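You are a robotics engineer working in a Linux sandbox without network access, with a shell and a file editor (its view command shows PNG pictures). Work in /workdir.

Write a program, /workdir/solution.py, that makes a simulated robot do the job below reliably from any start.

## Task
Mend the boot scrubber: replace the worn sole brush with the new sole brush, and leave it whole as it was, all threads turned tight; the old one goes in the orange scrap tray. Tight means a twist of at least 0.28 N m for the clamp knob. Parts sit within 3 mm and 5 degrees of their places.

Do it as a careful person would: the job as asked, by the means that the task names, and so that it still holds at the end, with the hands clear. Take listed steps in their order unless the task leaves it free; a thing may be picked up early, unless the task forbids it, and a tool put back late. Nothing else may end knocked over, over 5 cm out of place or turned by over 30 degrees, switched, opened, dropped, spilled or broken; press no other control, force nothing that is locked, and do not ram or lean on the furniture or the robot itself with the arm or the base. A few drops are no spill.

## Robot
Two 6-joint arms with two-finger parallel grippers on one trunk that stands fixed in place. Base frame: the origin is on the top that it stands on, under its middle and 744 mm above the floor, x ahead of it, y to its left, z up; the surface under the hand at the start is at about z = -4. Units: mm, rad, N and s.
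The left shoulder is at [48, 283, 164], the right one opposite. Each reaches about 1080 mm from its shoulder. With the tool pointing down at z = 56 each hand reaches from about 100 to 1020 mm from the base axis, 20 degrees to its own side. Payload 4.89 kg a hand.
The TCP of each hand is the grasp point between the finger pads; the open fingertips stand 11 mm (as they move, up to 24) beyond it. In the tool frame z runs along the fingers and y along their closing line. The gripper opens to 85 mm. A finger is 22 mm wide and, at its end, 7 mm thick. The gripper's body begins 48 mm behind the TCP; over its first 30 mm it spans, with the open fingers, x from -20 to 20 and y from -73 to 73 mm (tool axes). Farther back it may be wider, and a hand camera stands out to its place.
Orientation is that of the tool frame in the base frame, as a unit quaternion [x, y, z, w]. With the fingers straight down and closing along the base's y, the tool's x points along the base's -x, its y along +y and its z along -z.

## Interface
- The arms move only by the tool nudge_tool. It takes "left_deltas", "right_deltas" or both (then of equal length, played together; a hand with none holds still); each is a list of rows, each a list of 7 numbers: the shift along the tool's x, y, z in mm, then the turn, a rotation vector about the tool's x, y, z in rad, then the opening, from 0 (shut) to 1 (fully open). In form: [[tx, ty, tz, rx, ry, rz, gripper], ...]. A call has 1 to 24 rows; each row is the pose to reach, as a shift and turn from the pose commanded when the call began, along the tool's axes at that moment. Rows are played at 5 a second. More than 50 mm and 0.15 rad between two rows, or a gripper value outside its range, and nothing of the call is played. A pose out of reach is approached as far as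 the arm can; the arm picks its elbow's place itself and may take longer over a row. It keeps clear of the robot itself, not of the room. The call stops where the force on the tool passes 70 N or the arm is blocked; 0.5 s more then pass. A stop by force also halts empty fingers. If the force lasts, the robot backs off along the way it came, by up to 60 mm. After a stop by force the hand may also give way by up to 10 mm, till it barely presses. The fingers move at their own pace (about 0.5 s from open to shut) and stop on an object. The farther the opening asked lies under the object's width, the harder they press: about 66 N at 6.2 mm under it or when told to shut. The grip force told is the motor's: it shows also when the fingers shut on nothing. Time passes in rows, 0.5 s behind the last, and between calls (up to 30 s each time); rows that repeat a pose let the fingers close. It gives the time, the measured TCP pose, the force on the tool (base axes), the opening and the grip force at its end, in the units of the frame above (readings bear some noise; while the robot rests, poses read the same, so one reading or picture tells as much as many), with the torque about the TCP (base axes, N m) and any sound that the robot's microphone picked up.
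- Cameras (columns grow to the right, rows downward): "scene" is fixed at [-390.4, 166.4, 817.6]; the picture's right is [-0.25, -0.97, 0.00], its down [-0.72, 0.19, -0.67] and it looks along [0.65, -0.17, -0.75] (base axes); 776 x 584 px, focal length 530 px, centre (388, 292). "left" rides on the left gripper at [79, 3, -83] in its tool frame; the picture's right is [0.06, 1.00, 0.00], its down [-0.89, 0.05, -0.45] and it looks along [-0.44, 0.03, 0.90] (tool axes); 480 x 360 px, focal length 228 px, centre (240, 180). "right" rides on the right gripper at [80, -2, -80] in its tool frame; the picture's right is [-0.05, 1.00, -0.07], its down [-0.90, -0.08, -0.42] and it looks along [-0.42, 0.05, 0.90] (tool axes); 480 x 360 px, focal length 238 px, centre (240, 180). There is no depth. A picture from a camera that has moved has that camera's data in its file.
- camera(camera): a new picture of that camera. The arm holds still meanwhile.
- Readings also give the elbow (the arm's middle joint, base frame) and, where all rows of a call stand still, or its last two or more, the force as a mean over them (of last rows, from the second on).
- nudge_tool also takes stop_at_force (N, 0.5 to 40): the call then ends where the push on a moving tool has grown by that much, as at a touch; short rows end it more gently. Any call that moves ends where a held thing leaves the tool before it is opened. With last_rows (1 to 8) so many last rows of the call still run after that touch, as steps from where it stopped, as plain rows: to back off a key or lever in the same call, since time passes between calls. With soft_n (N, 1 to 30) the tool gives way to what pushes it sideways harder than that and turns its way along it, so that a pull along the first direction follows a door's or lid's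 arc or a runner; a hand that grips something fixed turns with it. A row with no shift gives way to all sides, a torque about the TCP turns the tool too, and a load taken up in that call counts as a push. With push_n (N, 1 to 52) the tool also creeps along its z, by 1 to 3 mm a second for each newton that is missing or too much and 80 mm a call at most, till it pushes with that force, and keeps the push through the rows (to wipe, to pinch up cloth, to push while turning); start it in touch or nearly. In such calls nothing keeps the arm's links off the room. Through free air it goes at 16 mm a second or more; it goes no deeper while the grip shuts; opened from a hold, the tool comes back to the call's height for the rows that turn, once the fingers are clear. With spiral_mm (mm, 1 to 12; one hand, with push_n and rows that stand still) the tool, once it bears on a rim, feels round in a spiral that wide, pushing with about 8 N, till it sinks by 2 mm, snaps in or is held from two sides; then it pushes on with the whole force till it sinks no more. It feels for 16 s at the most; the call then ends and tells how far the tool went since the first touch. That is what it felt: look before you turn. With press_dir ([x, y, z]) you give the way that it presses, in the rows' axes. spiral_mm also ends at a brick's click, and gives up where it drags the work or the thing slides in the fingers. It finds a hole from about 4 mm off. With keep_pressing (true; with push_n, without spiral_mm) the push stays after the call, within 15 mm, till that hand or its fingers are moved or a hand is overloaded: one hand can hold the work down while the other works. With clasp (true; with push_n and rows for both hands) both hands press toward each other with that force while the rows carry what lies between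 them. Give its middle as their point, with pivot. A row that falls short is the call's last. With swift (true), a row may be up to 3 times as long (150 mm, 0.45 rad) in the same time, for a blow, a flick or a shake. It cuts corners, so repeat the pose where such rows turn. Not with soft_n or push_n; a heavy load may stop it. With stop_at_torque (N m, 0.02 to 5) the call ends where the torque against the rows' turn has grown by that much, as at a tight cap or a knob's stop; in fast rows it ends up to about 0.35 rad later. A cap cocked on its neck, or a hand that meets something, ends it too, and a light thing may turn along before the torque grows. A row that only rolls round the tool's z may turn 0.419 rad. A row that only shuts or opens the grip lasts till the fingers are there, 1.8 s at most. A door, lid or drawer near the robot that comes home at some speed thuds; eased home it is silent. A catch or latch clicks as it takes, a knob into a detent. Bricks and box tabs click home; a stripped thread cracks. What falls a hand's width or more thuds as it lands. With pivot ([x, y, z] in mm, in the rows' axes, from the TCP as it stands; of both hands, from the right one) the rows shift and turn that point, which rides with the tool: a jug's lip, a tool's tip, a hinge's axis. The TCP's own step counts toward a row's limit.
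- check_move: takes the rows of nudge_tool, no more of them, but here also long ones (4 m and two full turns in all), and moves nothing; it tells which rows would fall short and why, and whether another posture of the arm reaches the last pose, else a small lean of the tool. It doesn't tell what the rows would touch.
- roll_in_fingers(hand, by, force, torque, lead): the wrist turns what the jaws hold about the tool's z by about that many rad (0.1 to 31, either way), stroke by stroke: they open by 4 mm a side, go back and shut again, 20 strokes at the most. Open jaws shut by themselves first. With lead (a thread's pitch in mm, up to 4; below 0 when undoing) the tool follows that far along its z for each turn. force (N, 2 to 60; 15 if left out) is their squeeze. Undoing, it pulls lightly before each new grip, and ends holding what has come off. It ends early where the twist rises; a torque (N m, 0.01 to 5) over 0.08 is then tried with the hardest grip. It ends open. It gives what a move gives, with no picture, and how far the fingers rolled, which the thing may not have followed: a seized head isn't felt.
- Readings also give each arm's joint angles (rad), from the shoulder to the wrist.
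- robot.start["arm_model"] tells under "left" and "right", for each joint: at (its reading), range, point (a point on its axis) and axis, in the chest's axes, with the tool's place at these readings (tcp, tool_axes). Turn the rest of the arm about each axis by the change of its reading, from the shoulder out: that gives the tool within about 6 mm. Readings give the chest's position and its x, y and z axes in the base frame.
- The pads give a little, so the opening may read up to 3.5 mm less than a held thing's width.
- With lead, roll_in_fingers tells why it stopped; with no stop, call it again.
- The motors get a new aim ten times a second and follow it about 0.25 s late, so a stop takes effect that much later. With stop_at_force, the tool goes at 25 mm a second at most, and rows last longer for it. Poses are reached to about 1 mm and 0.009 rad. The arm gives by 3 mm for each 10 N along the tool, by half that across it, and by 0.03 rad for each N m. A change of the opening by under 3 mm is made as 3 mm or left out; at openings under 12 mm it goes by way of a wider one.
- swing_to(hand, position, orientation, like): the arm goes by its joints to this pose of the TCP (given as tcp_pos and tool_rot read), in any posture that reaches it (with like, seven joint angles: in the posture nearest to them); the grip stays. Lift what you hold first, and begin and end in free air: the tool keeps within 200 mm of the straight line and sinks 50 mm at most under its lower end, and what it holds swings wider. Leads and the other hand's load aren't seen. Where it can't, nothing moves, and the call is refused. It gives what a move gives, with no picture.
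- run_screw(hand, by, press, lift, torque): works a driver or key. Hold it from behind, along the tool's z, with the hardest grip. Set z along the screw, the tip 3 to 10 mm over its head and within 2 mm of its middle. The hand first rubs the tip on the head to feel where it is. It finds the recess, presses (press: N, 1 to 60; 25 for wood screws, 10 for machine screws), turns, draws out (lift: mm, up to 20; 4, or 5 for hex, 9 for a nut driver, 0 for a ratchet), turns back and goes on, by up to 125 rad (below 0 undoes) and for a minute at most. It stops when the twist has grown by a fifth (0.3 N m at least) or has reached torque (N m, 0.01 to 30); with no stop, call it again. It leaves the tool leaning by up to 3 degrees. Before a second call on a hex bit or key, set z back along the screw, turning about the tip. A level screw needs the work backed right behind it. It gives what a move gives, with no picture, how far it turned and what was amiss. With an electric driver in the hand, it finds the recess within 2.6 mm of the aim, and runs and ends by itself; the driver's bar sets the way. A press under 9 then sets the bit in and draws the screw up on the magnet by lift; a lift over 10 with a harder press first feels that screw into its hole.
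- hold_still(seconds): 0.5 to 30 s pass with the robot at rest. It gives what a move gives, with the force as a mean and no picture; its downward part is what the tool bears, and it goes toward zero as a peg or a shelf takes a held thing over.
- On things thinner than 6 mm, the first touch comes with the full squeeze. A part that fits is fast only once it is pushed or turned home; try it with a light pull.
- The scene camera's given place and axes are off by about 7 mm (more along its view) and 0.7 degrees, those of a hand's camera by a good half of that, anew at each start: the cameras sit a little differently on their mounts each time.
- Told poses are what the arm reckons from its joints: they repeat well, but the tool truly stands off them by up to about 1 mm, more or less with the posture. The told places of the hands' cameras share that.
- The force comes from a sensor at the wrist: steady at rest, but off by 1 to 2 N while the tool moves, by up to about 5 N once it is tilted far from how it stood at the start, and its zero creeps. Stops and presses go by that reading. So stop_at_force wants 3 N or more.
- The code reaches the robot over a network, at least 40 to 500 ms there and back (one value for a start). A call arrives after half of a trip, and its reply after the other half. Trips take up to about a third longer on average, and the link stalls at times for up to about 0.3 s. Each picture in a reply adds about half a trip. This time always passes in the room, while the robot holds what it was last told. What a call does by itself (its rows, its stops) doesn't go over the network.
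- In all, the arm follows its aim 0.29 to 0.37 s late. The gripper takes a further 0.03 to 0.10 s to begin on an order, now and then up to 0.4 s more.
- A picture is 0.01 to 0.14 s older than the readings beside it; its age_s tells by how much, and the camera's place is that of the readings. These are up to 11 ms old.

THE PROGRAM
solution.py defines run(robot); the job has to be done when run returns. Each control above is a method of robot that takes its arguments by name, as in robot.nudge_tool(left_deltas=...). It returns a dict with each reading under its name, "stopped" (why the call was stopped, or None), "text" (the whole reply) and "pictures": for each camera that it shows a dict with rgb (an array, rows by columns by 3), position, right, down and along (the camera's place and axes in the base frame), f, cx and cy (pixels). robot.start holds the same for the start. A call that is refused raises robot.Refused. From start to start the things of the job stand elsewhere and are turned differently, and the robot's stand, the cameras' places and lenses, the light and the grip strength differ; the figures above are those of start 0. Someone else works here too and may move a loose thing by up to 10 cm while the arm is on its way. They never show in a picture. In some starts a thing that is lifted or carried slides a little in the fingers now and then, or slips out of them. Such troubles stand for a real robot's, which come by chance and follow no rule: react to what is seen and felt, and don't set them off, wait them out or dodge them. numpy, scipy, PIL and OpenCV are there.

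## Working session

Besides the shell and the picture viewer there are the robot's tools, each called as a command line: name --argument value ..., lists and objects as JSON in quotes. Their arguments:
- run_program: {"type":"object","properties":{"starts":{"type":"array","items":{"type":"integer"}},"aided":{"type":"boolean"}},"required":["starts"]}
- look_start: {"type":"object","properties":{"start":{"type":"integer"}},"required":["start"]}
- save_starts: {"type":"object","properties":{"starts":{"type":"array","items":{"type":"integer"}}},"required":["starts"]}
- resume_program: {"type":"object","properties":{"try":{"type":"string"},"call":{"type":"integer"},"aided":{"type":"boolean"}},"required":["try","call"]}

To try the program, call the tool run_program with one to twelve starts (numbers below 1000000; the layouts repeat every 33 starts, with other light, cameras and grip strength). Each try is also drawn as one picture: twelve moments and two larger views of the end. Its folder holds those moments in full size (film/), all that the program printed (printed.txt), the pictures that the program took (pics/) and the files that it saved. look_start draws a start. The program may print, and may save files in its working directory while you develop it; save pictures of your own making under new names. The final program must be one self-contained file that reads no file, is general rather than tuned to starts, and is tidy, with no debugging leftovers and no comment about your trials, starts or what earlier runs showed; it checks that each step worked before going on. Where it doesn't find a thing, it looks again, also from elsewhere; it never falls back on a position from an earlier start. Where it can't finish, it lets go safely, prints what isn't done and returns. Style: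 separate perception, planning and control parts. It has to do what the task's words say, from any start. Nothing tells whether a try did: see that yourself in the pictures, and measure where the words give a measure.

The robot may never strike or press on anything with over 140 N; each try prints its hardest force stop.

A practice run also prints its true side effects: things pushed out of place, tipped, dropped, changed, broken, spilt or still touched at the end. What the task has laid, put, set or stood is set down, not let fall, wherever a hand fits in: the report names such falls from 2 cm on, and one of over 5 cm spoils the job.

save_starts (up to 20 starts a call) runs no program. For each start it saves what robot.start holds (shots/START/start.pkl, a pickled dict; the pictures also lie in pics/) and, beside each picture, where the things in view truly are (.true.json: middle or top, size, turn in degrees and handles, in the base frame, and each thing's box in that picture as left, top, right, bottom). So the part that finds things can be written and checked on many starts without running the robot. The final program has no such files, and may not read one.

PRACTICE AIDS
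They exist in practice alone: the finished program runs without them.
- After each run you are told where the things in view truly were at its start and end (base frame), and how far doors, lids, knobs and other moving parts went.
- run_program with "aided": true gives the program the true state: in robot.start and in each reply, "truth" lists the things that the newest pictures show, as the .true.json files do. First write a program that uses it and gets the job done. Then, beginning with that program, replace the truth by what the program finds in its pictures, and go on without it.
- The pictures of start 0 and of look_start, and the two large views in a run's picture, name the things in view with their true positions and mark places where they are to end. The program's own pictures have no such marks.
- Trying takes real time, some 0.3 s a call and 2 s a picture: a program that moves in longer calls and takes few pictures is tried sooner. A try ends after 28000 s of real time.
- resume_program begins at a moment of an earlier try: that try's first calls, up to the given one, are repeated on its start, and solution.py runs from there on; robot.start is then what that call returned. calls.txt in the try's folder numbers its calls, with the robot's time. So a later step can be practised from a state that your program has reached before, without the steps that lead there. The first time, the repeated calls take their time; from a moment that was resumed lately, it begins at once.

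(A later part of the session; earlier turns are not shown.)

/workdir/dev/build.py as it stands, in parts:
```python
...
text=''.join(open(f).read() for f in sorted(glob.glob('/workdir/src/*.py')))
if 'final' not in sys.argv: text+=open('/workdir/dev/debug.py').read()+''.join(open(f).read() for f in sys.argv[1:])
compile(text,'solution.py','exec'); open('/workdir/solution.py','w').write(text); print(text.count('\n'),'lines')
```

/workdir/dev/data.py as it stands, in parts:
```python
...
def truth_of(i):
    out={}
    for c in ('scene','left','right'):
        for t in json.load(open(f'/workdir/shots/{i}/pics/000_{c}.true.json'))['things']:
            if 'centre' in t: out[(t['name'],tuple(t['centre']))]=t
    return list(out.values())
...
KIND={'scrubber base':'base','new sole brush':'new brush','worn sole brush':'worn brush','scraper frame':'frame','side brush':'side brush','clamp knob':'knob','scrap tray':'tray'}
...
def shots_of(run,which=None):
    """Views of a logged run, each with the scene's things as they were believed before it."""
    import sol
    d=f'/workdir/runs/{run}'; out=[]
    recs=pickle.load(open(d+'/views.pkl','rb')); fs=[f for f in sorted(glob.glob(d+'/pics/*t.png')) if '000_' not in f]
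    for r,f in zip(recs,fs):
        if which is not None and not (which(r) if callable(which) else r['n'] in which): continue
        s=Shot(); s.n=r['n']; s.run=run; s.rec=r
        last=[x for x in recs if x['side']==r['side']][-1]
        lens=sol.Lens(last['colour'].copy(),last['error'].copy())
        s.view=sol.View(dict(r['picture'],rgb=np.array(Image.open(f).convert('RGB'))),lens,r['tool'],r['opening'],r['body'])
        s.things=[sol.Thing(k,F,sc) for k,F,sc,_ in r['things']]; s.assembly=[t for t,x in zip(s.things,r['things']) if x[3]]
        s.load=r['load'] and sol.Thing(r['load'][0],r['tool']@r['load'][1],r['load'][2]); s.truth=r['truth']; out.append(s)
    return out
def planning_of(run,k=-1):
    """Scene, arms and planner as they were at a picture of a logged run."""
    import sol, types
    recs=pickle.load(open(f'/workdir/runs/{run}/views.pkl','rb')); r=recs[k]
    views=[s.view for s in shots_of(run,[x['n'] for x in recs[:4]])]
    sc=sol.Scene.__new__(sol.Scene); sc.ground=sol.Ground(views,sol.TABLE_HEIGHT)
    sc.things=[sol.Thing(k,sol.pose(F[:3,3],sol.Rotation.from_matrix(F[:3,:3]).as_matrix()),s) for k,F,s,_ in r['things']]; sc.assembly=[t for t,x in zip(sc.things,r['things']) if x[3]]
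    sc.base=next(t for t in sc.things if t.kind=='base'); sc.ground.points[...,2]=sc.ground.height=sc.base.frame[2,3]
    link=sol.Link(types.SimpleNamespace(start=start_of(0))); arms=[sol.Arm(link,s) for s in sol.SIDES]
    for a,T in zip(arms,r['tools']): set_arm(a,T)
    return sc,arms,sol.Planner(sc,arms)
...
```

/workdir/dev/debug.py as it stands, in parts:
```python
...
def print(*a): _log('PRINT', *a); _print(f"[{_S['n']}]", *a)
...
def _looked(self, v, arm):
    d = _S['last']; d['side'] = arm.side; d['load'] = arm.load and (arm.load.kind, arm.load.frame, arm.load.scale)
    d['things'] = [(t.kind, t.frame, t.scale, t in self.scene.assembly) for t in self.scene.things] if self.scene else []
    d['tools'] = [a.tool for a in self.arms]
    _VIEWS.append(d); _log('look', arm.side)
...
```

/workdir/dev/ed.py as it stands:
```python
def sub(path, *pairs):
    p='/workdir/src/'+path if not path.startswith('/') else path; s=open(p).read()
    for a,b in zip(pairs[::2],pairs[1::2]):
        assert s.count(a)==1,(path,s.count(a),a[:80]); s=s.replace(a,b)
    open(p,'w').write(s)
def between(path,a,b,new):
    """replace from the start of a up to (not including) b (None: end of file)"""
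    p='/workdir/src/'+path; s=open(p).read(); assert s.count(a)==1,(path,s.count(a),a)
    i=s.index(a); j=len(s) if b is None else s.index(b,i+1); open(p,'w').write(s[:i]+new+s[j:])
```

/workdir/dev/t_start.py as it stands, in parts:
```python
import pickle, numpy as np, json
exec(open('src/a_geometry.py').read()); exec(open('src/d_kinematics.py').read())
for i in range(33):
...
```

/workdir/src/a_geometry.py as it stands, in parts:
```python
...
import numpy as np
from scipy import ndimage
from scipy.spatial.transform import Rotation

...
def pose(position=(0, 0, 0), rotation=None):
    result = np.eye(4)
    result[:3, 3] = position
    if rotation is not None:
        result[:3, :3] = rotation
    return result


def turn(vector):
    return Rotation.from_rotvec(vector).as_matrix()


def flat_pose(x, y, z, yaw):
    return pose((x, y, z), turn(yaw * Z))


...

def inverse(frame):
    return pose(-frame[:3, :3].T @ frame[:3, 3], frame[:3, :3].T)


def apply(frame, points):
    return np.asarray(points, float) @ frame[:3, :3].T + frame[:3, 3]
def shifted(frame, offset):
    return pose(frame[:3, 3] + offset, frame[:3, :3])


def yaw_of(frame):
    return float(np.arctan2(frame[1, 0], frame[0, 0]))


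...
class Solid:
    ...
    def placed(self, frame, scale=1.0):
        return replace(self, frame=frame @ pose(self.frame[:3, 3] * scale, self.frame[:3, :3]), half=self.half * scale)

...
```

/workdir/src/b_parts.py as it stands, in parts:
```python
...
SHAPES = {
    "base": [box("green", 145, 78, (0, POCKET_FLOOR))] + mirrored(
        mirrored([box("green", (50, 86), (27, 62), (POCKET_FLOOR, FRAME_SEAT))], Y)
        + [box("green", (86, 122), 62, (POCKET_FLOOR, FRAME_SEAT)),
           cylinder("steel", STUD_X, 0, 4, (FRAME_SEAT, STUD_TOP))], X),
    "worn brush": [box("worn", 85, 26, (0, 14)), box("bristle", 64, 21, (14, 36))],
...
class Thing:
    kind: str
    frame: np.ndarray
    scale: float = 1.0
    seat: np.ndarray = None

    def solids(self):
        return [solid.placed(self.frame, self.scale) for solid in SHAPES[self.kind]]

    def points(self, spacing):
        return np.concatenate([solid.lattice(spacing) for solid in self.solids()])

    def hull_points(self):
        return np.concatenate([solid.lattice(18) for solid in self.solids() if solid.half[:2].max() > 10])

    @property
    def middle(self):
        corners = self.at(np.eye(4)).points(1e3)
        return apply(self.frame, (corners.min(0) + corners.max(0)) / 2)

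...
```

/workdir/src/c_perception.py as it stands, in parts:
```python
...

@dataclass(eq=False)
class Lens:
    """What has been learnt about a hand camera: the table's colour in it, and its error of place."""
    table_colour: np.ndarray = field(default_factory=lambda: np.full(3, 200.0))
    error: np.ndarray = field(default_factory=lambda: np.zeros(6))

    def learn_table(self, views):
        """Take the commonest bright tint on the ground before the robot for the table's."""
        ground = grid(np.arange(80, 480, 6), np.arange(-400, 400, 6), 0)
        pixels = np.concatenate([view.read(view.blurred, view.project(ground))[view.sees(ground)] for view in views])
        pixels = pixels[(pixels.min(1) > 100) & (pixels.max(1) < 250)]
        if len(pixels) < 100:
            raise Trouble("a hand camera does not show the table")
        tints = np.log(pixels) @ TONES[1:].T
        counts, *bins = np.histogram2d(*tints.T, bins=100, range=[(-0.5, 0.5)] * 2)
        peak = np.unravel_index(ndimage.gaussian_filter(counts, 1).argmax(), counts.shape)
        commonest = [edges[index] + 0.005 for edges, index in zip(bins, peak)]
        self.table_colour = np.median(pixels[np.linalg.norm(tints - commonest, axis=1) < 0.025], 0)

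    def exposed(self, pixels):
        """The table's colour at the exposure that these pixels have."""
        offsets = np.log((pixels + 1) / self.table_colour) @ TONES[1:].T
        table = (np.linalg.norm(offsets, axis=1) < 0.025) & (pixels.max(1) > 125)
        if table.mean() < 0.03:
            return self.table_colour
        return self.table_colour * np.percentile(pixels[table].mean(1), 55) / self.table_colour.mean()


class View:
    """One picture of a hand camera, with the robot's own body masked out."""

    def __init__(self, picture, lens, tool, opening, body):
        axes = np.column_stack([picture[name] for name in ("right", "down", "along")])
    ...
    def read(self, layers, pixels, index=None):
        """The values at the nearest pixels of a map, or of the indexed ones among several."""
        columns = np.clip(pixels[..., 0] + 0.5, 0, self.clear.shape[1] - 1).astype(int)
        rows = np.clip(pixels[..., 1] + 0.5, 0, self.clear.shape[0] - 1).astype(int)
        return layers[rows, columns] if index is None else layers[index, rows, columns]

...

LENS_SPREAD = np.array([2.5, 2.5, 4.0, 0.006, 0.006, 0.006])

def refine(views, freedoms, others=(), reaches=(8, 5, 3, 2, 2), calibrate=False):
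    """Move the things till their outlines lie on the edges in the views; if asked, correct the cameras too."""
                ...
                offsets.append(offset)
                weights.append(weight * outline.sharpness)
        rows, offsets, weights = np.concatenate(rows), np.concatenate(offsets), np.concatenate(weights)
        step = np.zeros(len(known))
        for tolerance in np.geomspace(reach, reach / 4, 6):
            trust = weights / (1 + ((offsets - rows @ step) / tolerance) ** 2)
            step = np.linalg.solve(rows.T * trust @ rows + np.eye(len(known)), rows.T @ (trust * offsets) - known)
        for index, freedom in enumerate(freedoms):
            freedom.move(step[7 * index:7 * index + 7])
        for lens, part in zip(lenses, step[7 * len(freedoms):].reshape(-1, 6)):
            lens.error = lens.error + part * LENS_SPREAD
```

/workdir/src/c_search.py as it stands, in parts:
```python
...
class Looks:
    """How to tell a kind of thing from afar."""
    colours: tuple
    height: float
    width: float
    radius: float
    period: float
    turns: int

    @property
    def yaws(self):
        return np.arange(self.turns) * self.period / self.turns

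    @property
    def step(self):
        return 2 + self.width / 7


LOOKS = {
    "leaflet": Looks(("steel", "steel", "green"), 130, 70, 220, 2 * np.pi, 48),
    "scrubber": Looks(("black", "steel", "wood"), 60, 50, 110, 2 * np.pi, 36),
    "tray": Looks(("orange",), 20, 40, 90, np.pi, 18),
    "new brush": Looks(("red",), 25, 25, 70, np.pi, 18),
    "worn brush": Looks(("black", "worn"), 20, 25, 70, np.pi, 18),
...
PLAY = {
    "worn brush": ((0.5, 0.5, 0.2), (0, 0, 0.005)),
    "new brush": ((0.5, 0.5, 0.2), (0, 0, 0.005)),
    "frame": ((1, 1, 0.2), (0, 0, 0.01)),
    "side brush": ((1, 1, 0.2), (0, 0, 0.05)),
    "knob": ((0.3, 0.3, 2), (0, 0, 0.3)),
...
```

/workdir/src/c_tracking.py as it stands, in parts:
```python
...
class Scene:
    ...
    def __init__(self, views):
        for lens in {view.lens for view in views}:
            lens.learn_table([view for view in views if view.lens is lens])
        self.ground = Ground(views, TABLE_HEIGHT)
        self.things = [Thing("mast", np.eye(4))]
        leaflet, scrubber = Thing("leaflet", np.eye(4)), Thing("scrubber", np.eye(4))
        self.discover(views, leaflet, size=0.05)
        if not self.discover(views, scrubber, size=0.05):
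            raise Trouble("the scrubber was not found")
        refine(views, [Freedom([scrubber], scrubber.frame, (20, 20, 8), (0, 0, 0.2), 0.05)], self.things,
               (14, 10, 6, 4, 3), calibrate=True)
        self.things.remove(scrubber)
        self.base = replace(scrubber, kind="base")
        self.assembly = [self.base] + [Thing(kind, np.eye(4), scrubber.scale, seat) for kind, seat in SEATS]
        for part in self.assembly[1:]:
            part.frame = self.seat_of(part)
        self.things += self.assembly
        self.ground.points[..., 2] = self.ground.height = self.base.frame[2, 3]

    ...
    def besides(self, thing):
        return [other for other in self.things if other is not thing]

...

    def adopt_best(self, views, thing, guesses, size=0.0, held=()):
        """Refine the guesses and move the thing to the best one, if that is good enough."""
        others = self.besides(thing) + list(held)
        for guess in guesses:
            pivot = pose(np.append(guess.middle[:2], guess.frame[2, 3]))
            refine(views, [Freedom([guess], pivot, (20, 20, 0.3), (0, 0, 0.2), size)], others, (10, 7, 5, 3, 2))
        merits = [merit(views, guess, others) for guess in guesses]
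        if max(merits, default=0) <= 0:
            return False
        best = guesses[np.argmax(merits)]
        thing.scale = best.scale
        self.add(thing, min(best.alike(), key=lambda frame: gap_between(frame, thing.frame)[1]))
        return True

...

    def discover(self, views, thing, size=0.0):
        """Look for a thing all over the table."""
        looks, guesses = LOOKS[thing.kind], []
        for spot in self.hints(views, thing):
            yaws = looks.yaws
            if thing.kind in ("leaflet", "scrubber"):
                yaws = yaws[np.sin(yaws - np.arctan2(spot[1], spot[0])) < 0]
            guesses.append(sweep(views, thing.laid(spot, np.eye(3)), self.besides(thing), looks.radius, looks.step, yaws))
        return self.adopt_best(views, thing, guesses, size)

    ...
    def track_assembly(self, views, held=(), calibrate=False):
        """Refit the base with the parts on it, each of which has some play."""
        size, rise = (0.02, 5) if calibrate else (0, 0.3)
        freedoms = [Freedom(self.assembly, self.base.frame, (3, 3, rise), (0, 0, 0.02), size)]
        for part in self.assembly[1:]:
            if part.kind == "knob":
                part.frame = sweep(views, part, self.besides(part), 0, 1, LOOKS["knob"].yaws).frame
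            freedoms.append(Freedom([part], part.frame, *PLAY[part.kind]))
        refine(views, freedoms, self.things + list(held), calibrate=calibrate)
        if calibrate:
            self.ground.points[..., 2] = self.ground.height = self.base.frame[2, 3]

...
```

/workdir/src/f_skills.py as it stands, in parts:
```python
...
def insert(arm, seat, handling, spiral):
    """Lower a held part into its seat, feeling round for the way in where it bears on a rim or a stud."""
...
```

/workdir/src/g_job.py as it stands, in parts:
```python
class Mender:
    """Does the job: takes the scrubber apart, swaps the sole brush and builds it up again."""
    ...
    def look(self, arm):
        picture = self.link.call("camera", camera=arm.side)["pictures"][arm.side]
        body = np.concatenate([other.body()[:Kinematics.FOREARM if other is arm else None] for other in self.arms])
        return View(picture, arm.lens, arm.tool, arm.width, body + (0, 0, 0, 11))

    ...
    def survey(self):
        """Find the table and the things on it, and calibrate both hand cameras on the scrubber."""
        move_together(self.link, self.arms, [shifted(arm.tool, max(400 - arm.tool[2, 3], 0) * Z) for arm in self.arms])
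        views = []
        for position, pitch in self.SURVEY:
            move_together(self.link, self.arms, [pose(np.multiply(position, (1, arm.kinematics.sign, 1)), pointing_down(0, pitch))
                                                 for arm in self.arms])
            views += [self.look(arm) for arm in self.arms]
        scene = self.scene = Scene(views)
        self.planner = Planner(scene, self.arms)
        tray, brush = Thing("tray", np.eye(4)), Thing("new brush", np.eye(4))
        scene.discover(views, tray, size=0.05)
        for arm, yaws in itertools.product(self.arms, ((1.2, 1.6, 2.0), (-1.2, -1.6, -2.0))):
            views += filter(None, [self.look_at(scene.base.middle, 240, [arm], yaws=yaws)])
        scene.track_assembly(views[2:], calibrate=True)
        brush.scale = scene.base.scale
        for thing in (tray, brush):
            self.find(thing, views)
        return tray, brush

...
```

View /workdir/view/a.png

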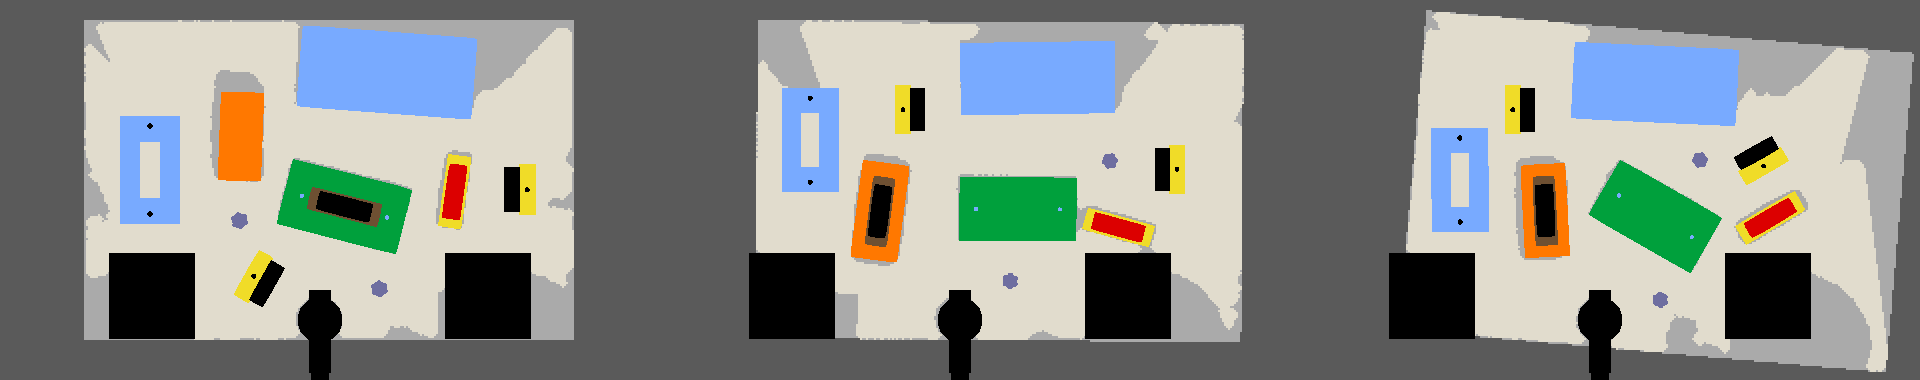

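```bash
cd /workdir && python3 - <<'E'
import sys; sys.path.insert(0,'dev')
from data import *
import collections
names=collections.Counter()
for i in range(52):
    T=truth_of(i); d={t['name']:t for t in T}
    for t in T:
        if t['name'] not in KIND and 'leaflet' not in t['name']: names[t['name']]+=1
    tr=d.get('scrap tray'); nb=d.get('new sole brush'); b=d.get('scrubber base')
    if i<33: print(i,'tray',tr and (np.int32(tr['centre'][:2]).tolist(),np.int32(tr['size']).tolist()),'brush',nb and np.int32(nb['centre'][:2]).tolist(), nb and int(np.hypot(nb['centre'][0]-60,abs(nb['centre'][1])-420)),'base',b and int(b['size'][0]))
print(names)
E
```

```text
0 tray None brush [147, -257] 184 base 308
1 tray ([468, 198], [105, 238, 33]) brush [320, -336] 273 base 305
2 tray None brush [362, -215] 365 base 272
3 tray ([300, 190], [107, 235, 35]) brush [12, -265] 162 base 307
4 tray None brush [212, -304] 191 base 282
5 tray None brush [231, -397] 172 base 292
6 tray None brush [256, -428] 196 base 293
7 tray ([243, 256], [103, 226, 33]) brush [297, -345] 248 base 270
8 tray ([311, 233], [107, 218, 33]) brush [197, -297] 184 base 307
9 tray ([334, 200], [103, 220, 37]) brush [249, -397] 190 base 290
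10 tray None brush [241, -419] 181 base 275
11 tray ([293, 182], [106, 219, 35]) brush [356, -309] 316 base 314
12 tray None brush [311, -384] 253 base 282
13 tray None brush [240, -433] 180 base 283
14 tray None brush [427, -459] 369 base 307
15 tray ([251, 283], [117, 225, 33]) brush [432, -268] 401 base 288
16 tray ([305, 194], [110, 237, 32]) brush [392, -338] 341 base 276
17 tray ([364, 232], [106, 217, 34]) brush [259, -311] 226 base 276
18 tray None brush [274, -269] 261 base 274
19 tray None brush [377, 3] 523 base 291
20 tray ([375, 187], [111, 231, 38]) brush [287, -312] 251 base 297
21 tray ([301, 228], [117, 220, 35]) brush [357, -326] 311 base 292
22 tray None brush [244, -347] 197 base 275
23 tray ([369, 260], [117, 219, 35]) brush [258, -285] 239 base 268
24 tray ([326, 245], [112, 236, 36]) brush [408, -16] 533 base 277
25 tray ([48, 191], [107, 223, 35]) brush [276, -326] 235 base 271
26 tray ([321, 220], [111, 248, 33]) brush [232, -326] 196 base 291
27 tray None brush [446, -280] 410 base 279
28 tray ([347, 168], [114, 244, 37]) brush [422, -356] 367 base 281
29 tray ([385, 249], [106, 249, 35]) brush [333, -149] 384 base 313
30 tray ([292, 221], [106, 245, 37]) brush [405, -286] 370 base 293
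31 tray ([347, 276], [106, 236, 36]) brush [223, -311] 196 base 294
32 tray ([450, 224], [109, 247, 38]) brush [247, -307] 218 base 282
Counter({'pump cover': 1, 'cascade cup': 1, 'fountain pump': 1})
```

```bash
cd /workdir && python3 - <<'E'
import sys; sys.path.insert(0,'dev')
from ed import *
sub('a_geometry.py','''def inverse(frame):
    return pose(-frame[:3, :3].T @ frame[:3, 3], frame[:3, :3].T)


''','','from scipy import ndimage\n','from numpy.linalg import inv as inverse\nfrom scipy import ndimage\n')
sub('b_parts.py','''    seat: np.ndarray = None

    def solids(self):
        return [solid.placed(self.frame, self.scale) for solid in SHAPES[self.kind]]
''','''    seat: np.ndarray = None
    stretch: float = 0.0

    def solids(self):
        return [solid.placed(self.frame, self.scale * (1 + self.stretch * Y)) for solid in SHAPES[self.kind]]
''')
between('c_perception.py','@dataclass\nclass Freedom','LENS_SPREAD =','''@dataclass
class Freedom:
    """How far some things may be off, together: in shift, turn, size and stretch along y, about a pivot."""
    things: list
    pivot: np.ndarray
    shift: tuple
    spin: tuple
    size: float = 0.0
    stretch: float = 0.0

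    def __post_init__(self):
        self.spread = np.array([*self.shift, *self.spin, self.size, self.stretch], float)
        self.change = np.zeros(8)

    def motion(self, points):
        """How the points move for each of the eight ways, per unit of its spread."""
        axes, arms = self.pivot[:3, :3].T, points - self.pivot[:3, 3]
        return np.stack([*(axis + 0 * arms for axis in axes), *(np.cross(axis, arms) for axis in axes),
                         arms, np.outer(arms @ axes[1], axes[1])], -1) * self.spread

    def move(self, step):
        self.change += step
        shift, spin, (size, stretch) = np.split(step * self.spread, (3, 6))
        moved = self.pivot @ pose(shift, turn(spin))
        for thing in self.things:
            local = inverse(self.pivot) @ thing.frame
            thing.frame = moved @ shifted(local, local[:3, 3] * size)
            thing.scale, thing.stretch = thing.scale * (1 + size), thing.stretch + stretch
        self.pivot = moved


''')
sub('c_perception.py','step[7 * index:7 * index + 7]','step[8 * index:8 * index + 8]','step[7 * len(freedoms):]','step[8 * len(freedoms):]')
sub('c_search.py','''    turns: int

''','''    turns: int
    size: float = 0.0
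    stretch: float = 0.0

''','2 * np.pi, 48)','2 * np.pi, 48, 0.05)','60, 50, 110, 2 * np.pi, 36)','60, 50, 110, 2 * np.pi, 36, 0.05)','20, 40, 90, np.pi, 18)','20, 40, 90, np.pi, 18, 0.04, 0.05)',
'"""How to tell a kind of thing from afar."""','"""How to tell a kind of thing from afar, and how far its size is in doubt."""',
'((0.5, 0.5, 0.2), (0, 0, 0.005)),\n    "new brush": ((0.5, 0.5, 0.2)','((0.5, 0.5, 0), (0, 0, 0.005)),\n    "new brush": ((0.5, 0.5, 0)',
'"frame": ((1, 1, 0.2)','"frame": ((1, 1, 0)','"side brush": ((1, 1, 0.2)','"side brush": ((1, 1, 0)')
sub('c_tracking.py','self.discover(views, leaflet, size=0.05)','self.discover(views, leaflet)','self.discover(views, scrubber, size=0.05)','self.discover(views, scrubber)',
'guesses, size=0.0, held=()','guesses, held=()',
'''        others = self.besides(thing) + list(held)
        for guess in guesses:
            pivot = pose(np.append(guess.middle[:2], guess.frame[2, 3]))
            refine(views, [Freedom([guess], pivot, (20, 20, 0.3), (0, 0, 0.2), size)], others, (10, 7, 5, 3, 2))
''','''        others, looks = self.besides(thing) + list(held), LOOKS[thing.kind]
        for guess in guesses:
            pivot = flat_pose(*guess.middle[:2], guess.frame[2, 3], yaw_of(guess.frame))
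            refine(views, [Freedom([guess], pivot, (20, 20, 0), (0, 0, 0.2), looks.size, looks.stretch)], others, (10, 7, 5, 3, 2))
''','thing.scale = best.scale','thing.scale, thing.stretch = best.scale, best.stretch',
'def discover(self, views, thing, size=0.0)','def discover(self, views, thing)','thing, guesses, size)','thing, guesses)','(0.02, 5) if calibrate else (0, 0.3)','(0.02, 5) if calibrate else (0, 0)')
sub('g_job.py','scene.discover(views, tray, size=0.05)','scene.discover(views, tray)')
sub('/workdir/dev/debug.py',"(t.kind, t.frame, t.scale, t in self.scene.assembly) for t in self.scene.things] if self.scene else []","(t.kind, t.frame, t.scale, t in self.scene.assembly, t.seat, t.stretch) for t in self.scene.things] if self.scene else []")
s=open('dev/data.py').read()
s=s.replace("[sol.Thing(k,F,sc) for k,F,sc,_ in r['things']]","[sol.Thing(k,F,sc,*m) for k,F,sc,_,*m in r['things']]").replace(".as_matrix()),s) for k,F,s,_ in r['things']]",".as_matrix()),s,*m) for k,F,s,_,*m in r['things']]")
open('dev/data.py','w').write(s)
E
cat > dev/x_survey.py <<'E'
def _mend(self):
    self.survey(); self.look(self.arms[0])
Mender.mend = _mend
E
python3 dev/build.py dev/x_survey.py
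```

```text
1581 lines
```

run_program --starts '[0,3,4,8,10,12,14,19,22,24,25,29]' --aided true

```text
start 0: the program ran to its end; ended at 35 s after 12 calls; force stops 0; side effects: none; picture: runs/023_start0/film.png
truly, at the start (base frame, mm): scrubber base middle [255.0, 18.0, 63.0], turned -58.0 degrees; new sole brush middle [147.0, -257.0, 17.0], turned 77.0 degrees; scraper frame middle [255.0, 18.0, 42.0], turned -58.0 degrees; side brush middle [207.0, 97.0, 70.0], turned -58.0 degrees; side brush middle [304.0, -61.0, 70.0], turned 122.0 degrees; clamp knob middle [197.0, 113.0, 127.0], turned -128.0 degrees; clamp knob middle [314.0, -77.0, 125.0], turned -58.0 degrees; worn sole brush middle [255.0, 18.0, 30.0], turned -58.0 degrees; orange scrap tray top [3.0, 194.0, 0.0], turned -61.0 degrees; scrubber leaflet middle [476.0, 67.0, 123.0], turned -58.0 degrees
truly, at the end (base frame, mm): scrubber base middle [255.0, 18.0, 63.0], turned -58.0 degrees; new sole brush middle [147.0, -257.0, 17.0], turned 77.0 degrees; scraper frame middle [255.0, 18.0, 42.0], turned -58.0 degrees; side brush middle [207.0, 97.0, 70.0], turned -58.0 degrees; side brush middle [304.0, -61.0, 70.0], turned 122.0 degrees; clamp knob middle [197.0, 113.0, 127.0], turned -128.0 degrees; clamp knob middle [314.0, -77.0, 125.0], turned -58.0 degrees; worn sole brush middle [255.0, 18.0, 30.0], turned -58.0 degrees; orange scrap tray top [3.0, 194.0, 0.0], turned -61.0 degrees; scrubber leaflet middle [476.0, 67.0, 123.0], turned -58.0 degrees; scrap tray middle [3.0, 194.0, 12.0], turned -61.0 degrees

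start 3: the program ran to its end; ended at 48 s after 17 calls; force stops 0; side effects: none; picture: runs/023_start3/film.png
truly, at the start (base frame, mm): scrubber base middle [155.0, -44.0, 58.0], turned -101.0 degrees; new sole brush middle [12.0, -265.0, 12.0], turned -22.0 degrees; scraper frame middle [155.0, -44.0, 37.0], turned -101.0 degrees; side brush middle [172.0, 46.0, 64.0], turned -101.0 degrees; side brush middle [137.0, -135.0, 64.0], turned 79.0 degrees; clamp knob middle [176.0, 64.0, 121.0], turned -48.0 degrees; clamp knob middle [134.0, -153.0, 122.0], turned -94.0 degrees; worn sole brush middle [155.0, -44.0, 25.0], turned -101.0 degrees; orange scrap tray top [300.0, 190.0, -5.0], turned -113.0 degrees; scrubber leaflet middle [422.0, -252.0, 119.0], turned -118.0 degrees; scrap tray middle [300.0, 190.0, 8.0], turned -113.0 degrees
truly, at the end (base frame, mm): scrubber base middle [155.0, -44.0, 58.0], turned -101.0 degrees; new sole brush middle [12.0, -265.0, 12.0], turned -22.0 degrees; scraper frame middle [155.0, -44.0, 37.0], turned -101.0 degrees; side brush middle [172.0, 46.0, 64.0], turned -101.0 degrees; side brush middle [137.0, -135.0, 64.0], turned 79.0 degrees; clamp knob middle [176.0, 64.0, 121.0], turned -48.0 degrees; clamp knob middle [134.0, -153.0, 122.0], turned -94.0 degrees; worn sole brush middle [155.0, -44.0, 25.0], turned -101.0 degrees; orange scrap tray top [300.0, 190.0, -5.0], turned -113.0 degrees; scrubber leaflet middle [422.0, -252.0, 119.0], turned -118.0 degrees; scrap tray middle [300.0, 190.0, 8.0], turned -113.0 degrees

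start 4: the program ran to its end; ended at 46 s after 17 calls; force stops 0; side effects: none; picture: runs/023_start4/film.png
truly, at the start (base frame, mm): scrubber base middle [162.0, -3.0, 61.0], turned -81.0 degrees; new sole brush middle [212.0, -304.0, 19.0], turned 45.0 degrees; scraper frame middle [162.0, -3.0, 42.0], turned -81.0 degrees; side brush middle [149.0, 81.0, 67.0], turned -81.0 degrees; side brush middle [175.0, -86.0, 67.0], turned 99.0 degrees; clamp knob middle [146.0, 98.0, 117.0], turned -81.0 degrees; clamp knob middle [177.0, -104.0, 117.0], turned -81.0 degrees; worn sole brush middle [162.0, -3.0, 30.0], turned -81.0 degrees; scrubber leaflet middle [536.0, 128.0, 125.0], turned -78.0 degrees
truly, at the end (base frame, mm): scrubber base middle [162.0, -3.0, 61.0], turned -81.0 degrees; new sole brush middle [212.0, -304.0, 19.0], turned 45.0 degrees; scraper frame middle [162.0, -3.0, 42.0], turned -81.0 degrees; side brush middle [149.0, 81.0, 67.0], turned -81.0 degrees; side brush middle [175.0, -86.0, 67.0], turned 99.0 degrees; clamp knob middle [146.0, 98.0, 117.0], turned -81.0 degrees; clamp knob middle [177.0, -104.0, 117.0], turned -81.0 degrees; worn sole brush middle [162.0, -3.0, 30.0], turned -81.0 degrees; orange scrap tray top [245.0, 280.0, 3.0], turned -51.0 degrees; scrap tray middle [245.0, 280.0, 16.0], turned -51.0 degrees; scrubber leaflet middle [536.0, 128.0, 125.0], turned -78.0 degrees

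start 8: the program ran to its end; ended at 48 s after 18 calls; force stops 0; side effects: none; picture: runs/023_start8/film.png
truly, at the start (base frame, mm): scrubber base middle [306.0, -44.0, 59.0], turned -86.0 degrees; new sole brush middle [197.0, -297.0, 13.0], turned -179.0 degrees; scraper frame middle [306.0, -44.0, 38.0], turned -86.0 degrees; side brush middle [300.0, 48.0, 65.0], turned -86.0 degrees; side brush middle [311.0, -136.0, 65.0], turned 94.0 degrees; clamp knob middle [299.0, 67.0, 121.0], turned -153.0 degrees; clamp knob middle [313.0, -155.0, 120.0], turned -86.0 degrees; worn sole brush middle [306.0, -44.0, 25.0], turned -86.0 degrees; scrubber leaflet middle [573.0, -147.0, 128.0], turned -91.0 degrees; scrap tray middle [311.0, 233.0, 8.0], turned -103.0 degrees
truly, at the end (base frame, mm): scrubber base middle [306.0, -44.0, 59.0], turned -86.0 degrees; new sole brush middle [197.0, -297.0, 13.0], turned -179.0 degrees; scraper frame middle [306.0, -44.0, 38.0], turned -86.0 degrees; side brush middle [300.0, 48.0, 65.0], turned -86.0 degrees; side brush middle [311.0, -136.0, 65.0], turned 94.0 degrees; clamp knob middle [299.0, 67.0, 121.0], turned -153.0 degrees; clamp knob middle [313.0, -155.0, 120.0], turned -86.0 degrees; worn sole brush middle [306.0, -44.0, 25.0], turned -86.0 degrees; orange scrap tray top [311.0, 233.0, -5.0], turned -103.0 degrees; scrubber leaflet middle [573.0, -147.0, 128.0], turned -91.0 degrees; scrap tray middle [311.0, 233.0, 8.0], turned -103.0 degrees

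start 10: the program ran to its end; ended at 47 s after 18 calls; force stops 0; side effects: none; picture: runs/023_start10/film.png
truly, at the start (base frame, mm): scrubber base middle [309.0, -153.0, 52.0], turned -96.0 degrees; new sole brush middle [241.0, -419.0, 10.0], turned 121.0 degrees; scraper frame middle [309.0, -153.0, 33.0], turned -96.0 degrees; side brush middle [317.0, -71.0, 57.0], turned -96.0 degrees; side brush middle [301.0, -235.0, 57.0], turned 84.0 degrees; clamp knob middle [319.0, -54.0, 107.0], turned -96.0 degrees; clamp knob middle [299.0, -252.0, 107.0], turned -96.0 degrees; worn sole brush middle [309.0, -153.0, 22.0], turned -96.0 degrees; orange scrap tray top [224.0, 122.0, -5.0], turned -88.0 degrees; scrubber leaflet middle [548.0, -151.0, 122.0], turned -100.0 degrees
truly, at the end (base frame, mm): scrubber base middle [309.0, -153.0, 52.0], turned -96.0 degrees; new sole brush middle [241.0, -419.0, 10.0], turned 121.0 degrees; scraper frame middle [309.0, -153.0, 33.0], turned -96.0 degrees; side brush middle [317.0, -71.0, 57.0], turned -96.0 degrees; side brush middle [301.0, -235.0, 57.0], turned 84.0 degrees; clamp knob middle [319.0, -54.0, 107.0], turned -96.0 degrees; clamp knob middle [299.0, -252.0, 107.0], turned -96.0 degrees; worn sole brush middle [309.0, -153.0, 22.0], turned -96.0 degrees; orange scrap tray top [224.0, 122.0, -5.0], turned -88.0 degrees; scrubber leaflet middle [548.0, -151.0, 122.0], turned -100.0 degrees; scrap tray middle [224.0, 122.0, 9.0], turned -88.0 degrees

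start 12: the program ran to its end; ended at 51 s after 18 calls; force stops 0; side effects: none; picture: runs/023_start12/film.png
truly, at the start (base frame, mm): scrubber base middle [219.0, -107.0, 59.0], turned -76.0 degrees; new sole brush middle [311.0, -384.0, 17.0], turned -92.0 degrees; scraper frame middle [219.0, -107.0, 39.0], turned -76.0 degrees; side brush middle [198.0, -25.0, 65.0], turned -76.0 degrees; side brush middle [240.0, -189.0, 65.0], turned 104.0 degrees; clamp knob middle [193.0, -8.0, 115.0], turned -76.0 degrees; clamp knob middle [244.0, -206.0, 116.0], turned 24.0 degrees; worn sole brush middle [219.0, -107.0, 28.0], turned -76.0 degrees; scrubber leaflet middle [491.0, -136.0, 135.0], turned -88.0 degrees; pump cover middle [514.0, -863.0, 10.0], turned -55.0 degrees; cascade cup middle [568.0, -862.0, 10.0], turned -76.0 degrees; fountain pump middle [396.0, -845.0, 8.0], turned -93.0 degrees
truly, at the end (base frame, mm): scrubber base middle [219.0, -107.0, 59.0], turned -76.0 degrees; new sole brush middle [311.0, -384.0, 17.0], turned -92.0 degrees; scraper frame middle [219.0, -107.0, 39.0], turned -76.0 degrees; side brush middle [198.0, -25.0, 65.0], turned -76.0 degrees; side brush middle [240.0, -189.0, 65.0], turned 104.0 degrees; clamp knob middle [193.0, -8.0, 115.0], turned -76.0 degrees; clamp knob middle [244.0, -206.0, 116.0], turned 24.0 degrees; worn sole brush middle [219.0, -107.0, 28.0], turned -76.0 degrees; orange scrap tray top [74.0, 170.0, 1.0], turned -81.0 degrees; scrubber leaflet middle [491.0, -136.0, 135.0], turned -88.0 degrees; scrap tray middle [74.0, 170.0, 14.0], turned -81.0 degrees

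start 14: the program ran to its end; ended at 49 s after 18 calls; force stops 0; side effects: none; picture: runs/023_start14/film.png
truly, at the start (base frame, mm): scrubber base middle [258.0, -169.0, 62.0], turned -96.0 degrees; new sole brush middle [427.0, -459.0, 16.0], turned -11.0 degrees; scraper frame middle [258.0, -169.0, 41.0], turned -96.0 degrees; side brush middle [268.0, -78.0, 68.0], turned -96.0 degrees; side brush middle [248.0, -261.0, 68.0], turned 84.0 degrees; clamp knob middle [270.0, -59.0, 124.0], turned -131.0 degrees; clamp knob middle [246.0, -280.0, 124.0], turned -122.0 degrees; worn sole brush middle [258.0, -169.0, 29.0], turned -96.0 degrees; orange scrap tray top [276.0, 123.0, -1.0], turned -132.0 degrees; scrubber leaflet middle [585.0, -181.0, 129.0], turned -96.0 degrees
truly, at the end (base frame, mm): scrubber base middle [258.0, -169.0, 62.0], turned -96.0 degrees; new sole brush middle [427.0, -459.0, 16.0], turned -11.0 degrees; scraper frame middle [258.0, -169.0, 41.0], turned -96.0 degrees; side brush middle [268.0, -78.0, 68.0], turned -96.0 degrees; side brush middle [248.0, -261.0, 68.0], turned 84.0 degrees; clamp knob middle [270.0, -59.0, 124.0], turned -131.0 degrees; clamp knob middle [246.0, -280.0, 124.0], turned -122.0 degrees; worn sole brush middle [258.0, -169.0, 29.0], turned -96.0 degrees; orange scrap tray top [276.0, 123.0, -1.0], turned -132.0 degrees; scrubber leaflet middle [585.0, -181.0, 129.0], turned -96.0 degrees; scrap tray middle [276.0, 123.0, 13.0], turned -132.0 degrees

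start 19: the program ran to its end; ended at 55 s after 17 calls; force stops 0; side effects: none; picture: runs/023_start19/film.png
truly, at the start (base frame, mm): scrubber base middle [186.0, 25.0, 56.0], turned -84.0 degrees; new sole brush middle [377.0, 3.0, 12.0], turned -78.0 degrees; scraper frame middle [186.0, 25.0, 36.0], turned -84.0 degrees; side brush middle [177.0, 112.0, 62.0], turned -84.0 degrees; side brush middle [195.0, -61.0, 62.0], turned 96.0 degrees; clamp knob middle [175.0, 130.0, 114.0], turned -84.0 degrees; clamp knob middle [197.0, -79.0, 114.0], turned -84.0 degrees; worn sole brush middle [186.0, 25.0, 24.0], turned -84.0 degrees; orange scrap tray top [257.0, 286.0, -3.0], turned -77.0 degrees; scrubber leaflet middle [540.0, 78.0, 131.0], turned -82.0 degrees
truly, at the end (base frame, mm): scrubber base middle [186.0, 25.0, 56.0], turned -84.0 degrees; new sole brush middle [377.0, 3.0, 12.0], turned -78.0 degrees; scraper frame middle [186.0, 25.0, 36.0], turned -84.0 degrees; side brush middle [177.0, 112.0, 62.0], turned -84.0 degrees; side brush middle [195.0, -61.0, 62.0], turned 96.0 degrees; clamp knob middle [175.0, 130.0, 114.0], turned -84.0 degrees; clamp knob middle [197.0, -79.0, 114.0], turned -84.0 degrees; worn sole brush middle [186.0, 25.0, 24.0], turned -84.0 degrees; orange scrap tray top [257.0, 286.0, -3.0], turned -77.0 degrees; scrap tray middle [257.0, 286.0, 11.0], turned -77.0 degrees; scrubber leaflet middle [540.0, 78.0, 131.0], turned -82.0 degrees

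start 22: the program ran to its end; ended at 52 s after 18 calls; force stops 0; side effects: none; picture: runs/023_start22/film.png
truly, at the start (base frame, mm): scrubber base middle [229.0, -109.0, 60.0], turned -91.0 degrees; new sole brush middle [244.0, -347.0, 18.0], turned 173.0 degrees; scraper frame middle [229.0, -109.0, 41.0], turned -91.0 degrees; side brush middle [230.0, -27.0, 65.0], turned -91.0 degrees; side brush middle [228.0, -191.0, 65.0], turned 89.0 degrees; clamp knob middle [230.0, -10.0, 115.0], turned -118.0 degrees; clamp knob middle [228.0, -208.0, 114.0], turned -91.0 degrees; worn sole brush middle [229.0, -109.0, 30.0], turned -91.0 degrees; orange scrap tray top [157.0, 242.0, 3.0], turned -84.0 degrees; scrubber leaflet middle [465.0, 13.0, 133.0], turned -95.0 degrees
truly, at the end (base frame, mm): scrubber base middle [229.0, -109.0, 60.0], turned -91.0 degrees; new sole brush middle [244.0, -347.0, 18.0], turned 173.0 degrees; scraper frame middle [229.0, -109.0, 41.0], turned -91.0 degrees; side brush middle [230.0, -27.0, 65.0], turned -91.0 degrees; side brush middle [228.0, -191.0, 65.0], turned 89.0 degrees; clamp knob middle [230.0, -10.0, 115.0], turned -118.0 degrees; clamp knob middle [228.0, -208.0, 114.0], turned -91.0 degrees; worn sole brush middle [229.0, -109.0, 30.0], turned -91.0 degrees; orange scrap tray top [157.0, 242.0, 3.0], turned -84.0 degrees; scrubber leaflet middle [465.0, 13.0, 133.0], turned -95.0 degrees; scrap tray middle [157.0, 242.0, 17.0], turned -84.0 degrees

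start 24: the program ran to its end; ended at 49 s after 18 calls; force stops 0; side effects: none; picture: runs/023_start24/film.png
truly, at the start (base frame, mm): scrubber base middle [222.0, -14.0, 54.0], turned -95.0 degrees; new sole brush middle [408.0, -16.0, 12.0], turned -101.0 degrees; scraper frame middle [222.0, -14.0, 35.0], turned -95.0 degrees; side brush middle [229.0, 69.0, 60.0], turned -95.0 degrees; side brush middle [216.0, -97.0, 60.0], turned 85.0 degrees; clamp knob middle [230.0, 86.0, 111.0], turned 162.0 degrees; clamp knob middle [214.0, -114.0, 110.0], turned 101.0 degrees; worn sole brush middle [222.0, -14.0, 24.0], turned -95.0 degrees; orange scrap tray top [326.0, 245.0, -3.0], turned -82.0 degrees; scrubber leaflet middle [592.0, -47.0, 119.0], turned -96.0 degrees; scrap tray middle [326.0, 245.0, 11.0], turned -82.0 degrees
truly, at the end (base frame, mm): scrubber base middle [222.0, -14.0, 54.0], turned -95.0 degrees; new sole brush middle [408.0, -16.0, 12.0], turned -101.0 degrees; scraper frame middle [222.0, -14.0, 35.0], turned -95.0 degrees; side brush middle [229.0, 69.0, 60.0], turned -95.0 degrees; side brush middle [216.0, -97.0, 60.0], turned 85.0 degrees; clamp knob middle [230.0, 86.0, 111.0], turned 162.0 degrees; clamp knob middle [214.0, -114.0, 110.0], turned 101.0 degrees; worn sole brush middle [222.0, -14.0, 24.0], turned -95.0 degrees; orange scrap tray top [326.0, 245.0, -3.0], turned -82.0 degrees; scrap tray middle [326.0, 245.0, 11.0], turned -82.0 degrees; scrubber leaflet middle [592.0, -47.0, 119.0], turned -96.0 degrees

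start 25: the program ran to its end; ended at 30 s after 12 calls; force stops 0; side effects: none; picture: runs/023_start25/film.png
truly, at the start (base frame, mm): scrubber base middle [210.0, -1.0, 59.0], turned -54.0 degrees; new sole brush middle [276.0, -326.0, 18.0], turned 165.0 degrees; scraper frame middle [210.0, -1.0, 40.0], turned -54.0 degrees; side brush middle [161.0, 65.0, 64.0], turned -54.0 degrees; side brush middle [258.0, -66.0, 64.0], turned 126.0 degrees; clamp knob middle [151.0, 79.0, 113.0], turned -54.0 degrees; clamp knob middle [268.0, -80.0, 113.0], turned -54.0 degrees; worn sole brush middle [210.0, -1.0, 29.0], turned -54.0 degrees; orange scrap tray top [48.0, 191.0, 3.0], turned -60.0 degrees; scrubber leaflet middle [453.0, -19.0, 122.0], turned -56.0 degrees; scrap tray middle [48.0, 191.0, 16.0], turned -60.0 degrees
truly, at the end (base frame, mm): scrubber base middle [210.0, -1.0, 59.0], turned -54.0 degrees; new sole brush middle [276.0, -326.0, 18.0], turned 165.0 degrees; scraper frame middle [210.0, -1.0, 40.0], turned -54.0 degrees; side brush middle [161.0, 65.0, 64.0], turned -54.0 degrees; side brush middle [258.0, -66.0, 64.0], turned 126.0 degrees; clamp knob middle [151.0, 79.0, 113.0], turned -54.0 degrees; clamp knob middle [268.0, -80.0, 113.0], turned -54.0 degrees; worn sole brush middle [210.0, -1.0, 29.0], turned -54.0 degrees; orange scrap tray top [48.0, 191.0, 3.0], turned -60.0 degrees; scrubber leaflet middle [453.0, -19.0, 122.0], turned -56.0 degrees; scrap tray middle [48.0, 191.0, 16.0], turned -60.0 degrees

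start 29: the program ran to its end; ended at 49 s after 17 calls; force stops 0; side effects: none; picture: runs/023_start29/film.png
truly, at the start (base frame, mm): scrubber base middle [168.0, -7.0, 65.0], turned -87.0 degrees; new sole brush middle [333.0, -149.0, 18.0], turned 106.0 degrees; scraper frame middle [168.0, -7.0, 43.0], turned -87.0 degrees; side brush middle [163.0, 87.0, 71.0], turned -87.0 degrees; side brush middle [174.0, -101.0, 71.0], turned 93.0 degrees; clamp knob middle [162.0, 106.0, 127.0], turned -87.0 degrees; clamp knob middle [175.0, -120.0, 127.0], turned -87.0 degrees; worn sole brush middle [168.0, -7.0, 31.0], turned -87.0 degrees; orange scrap tray top [385.0, 249.0, 0.0], turned -60.0 degrees; scrubber leaflet middle [583.0, -35.0, 128.0], turned -74.0 degrees; scrap tray middle [385.0, 249.0, 14.0], turned -60.0 degrees
truly, at the end (base frame, mm): scrubber base middle [168.0, -7.0, 65.0], turned -87.0 degrees; new sole brush middle [333.0, -149.0, 18.0], turned 106.0 degrees; scraper frame middle [168.0, -7.0, 43.0], turned -87.0 degrees; side brush middle [163.0, 87.0, 71.0], turned -87.0 degrees; side brush middle [174.0, -101.0, 71.0], turned 93.0 degrees; clamp knob middle [162.0, 106.0, 127.0], turned -87.0 degrees; clamp knob middle [175.0, -120.0, 127.0], turned -87.0 degrees; worn sole brush middle [168.0, -7.0, 31.0], turned -87.0 degrees; orange scrap tray top [385.0, 249.0, 0.0], turned -60.0 degrees; scrap tray middle [385.0, 249.0, 14.0], turned -60.0 degrees; scrubber leaflet middle [583.0, -35.0, 128.0], turned -74.0 degrees
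```

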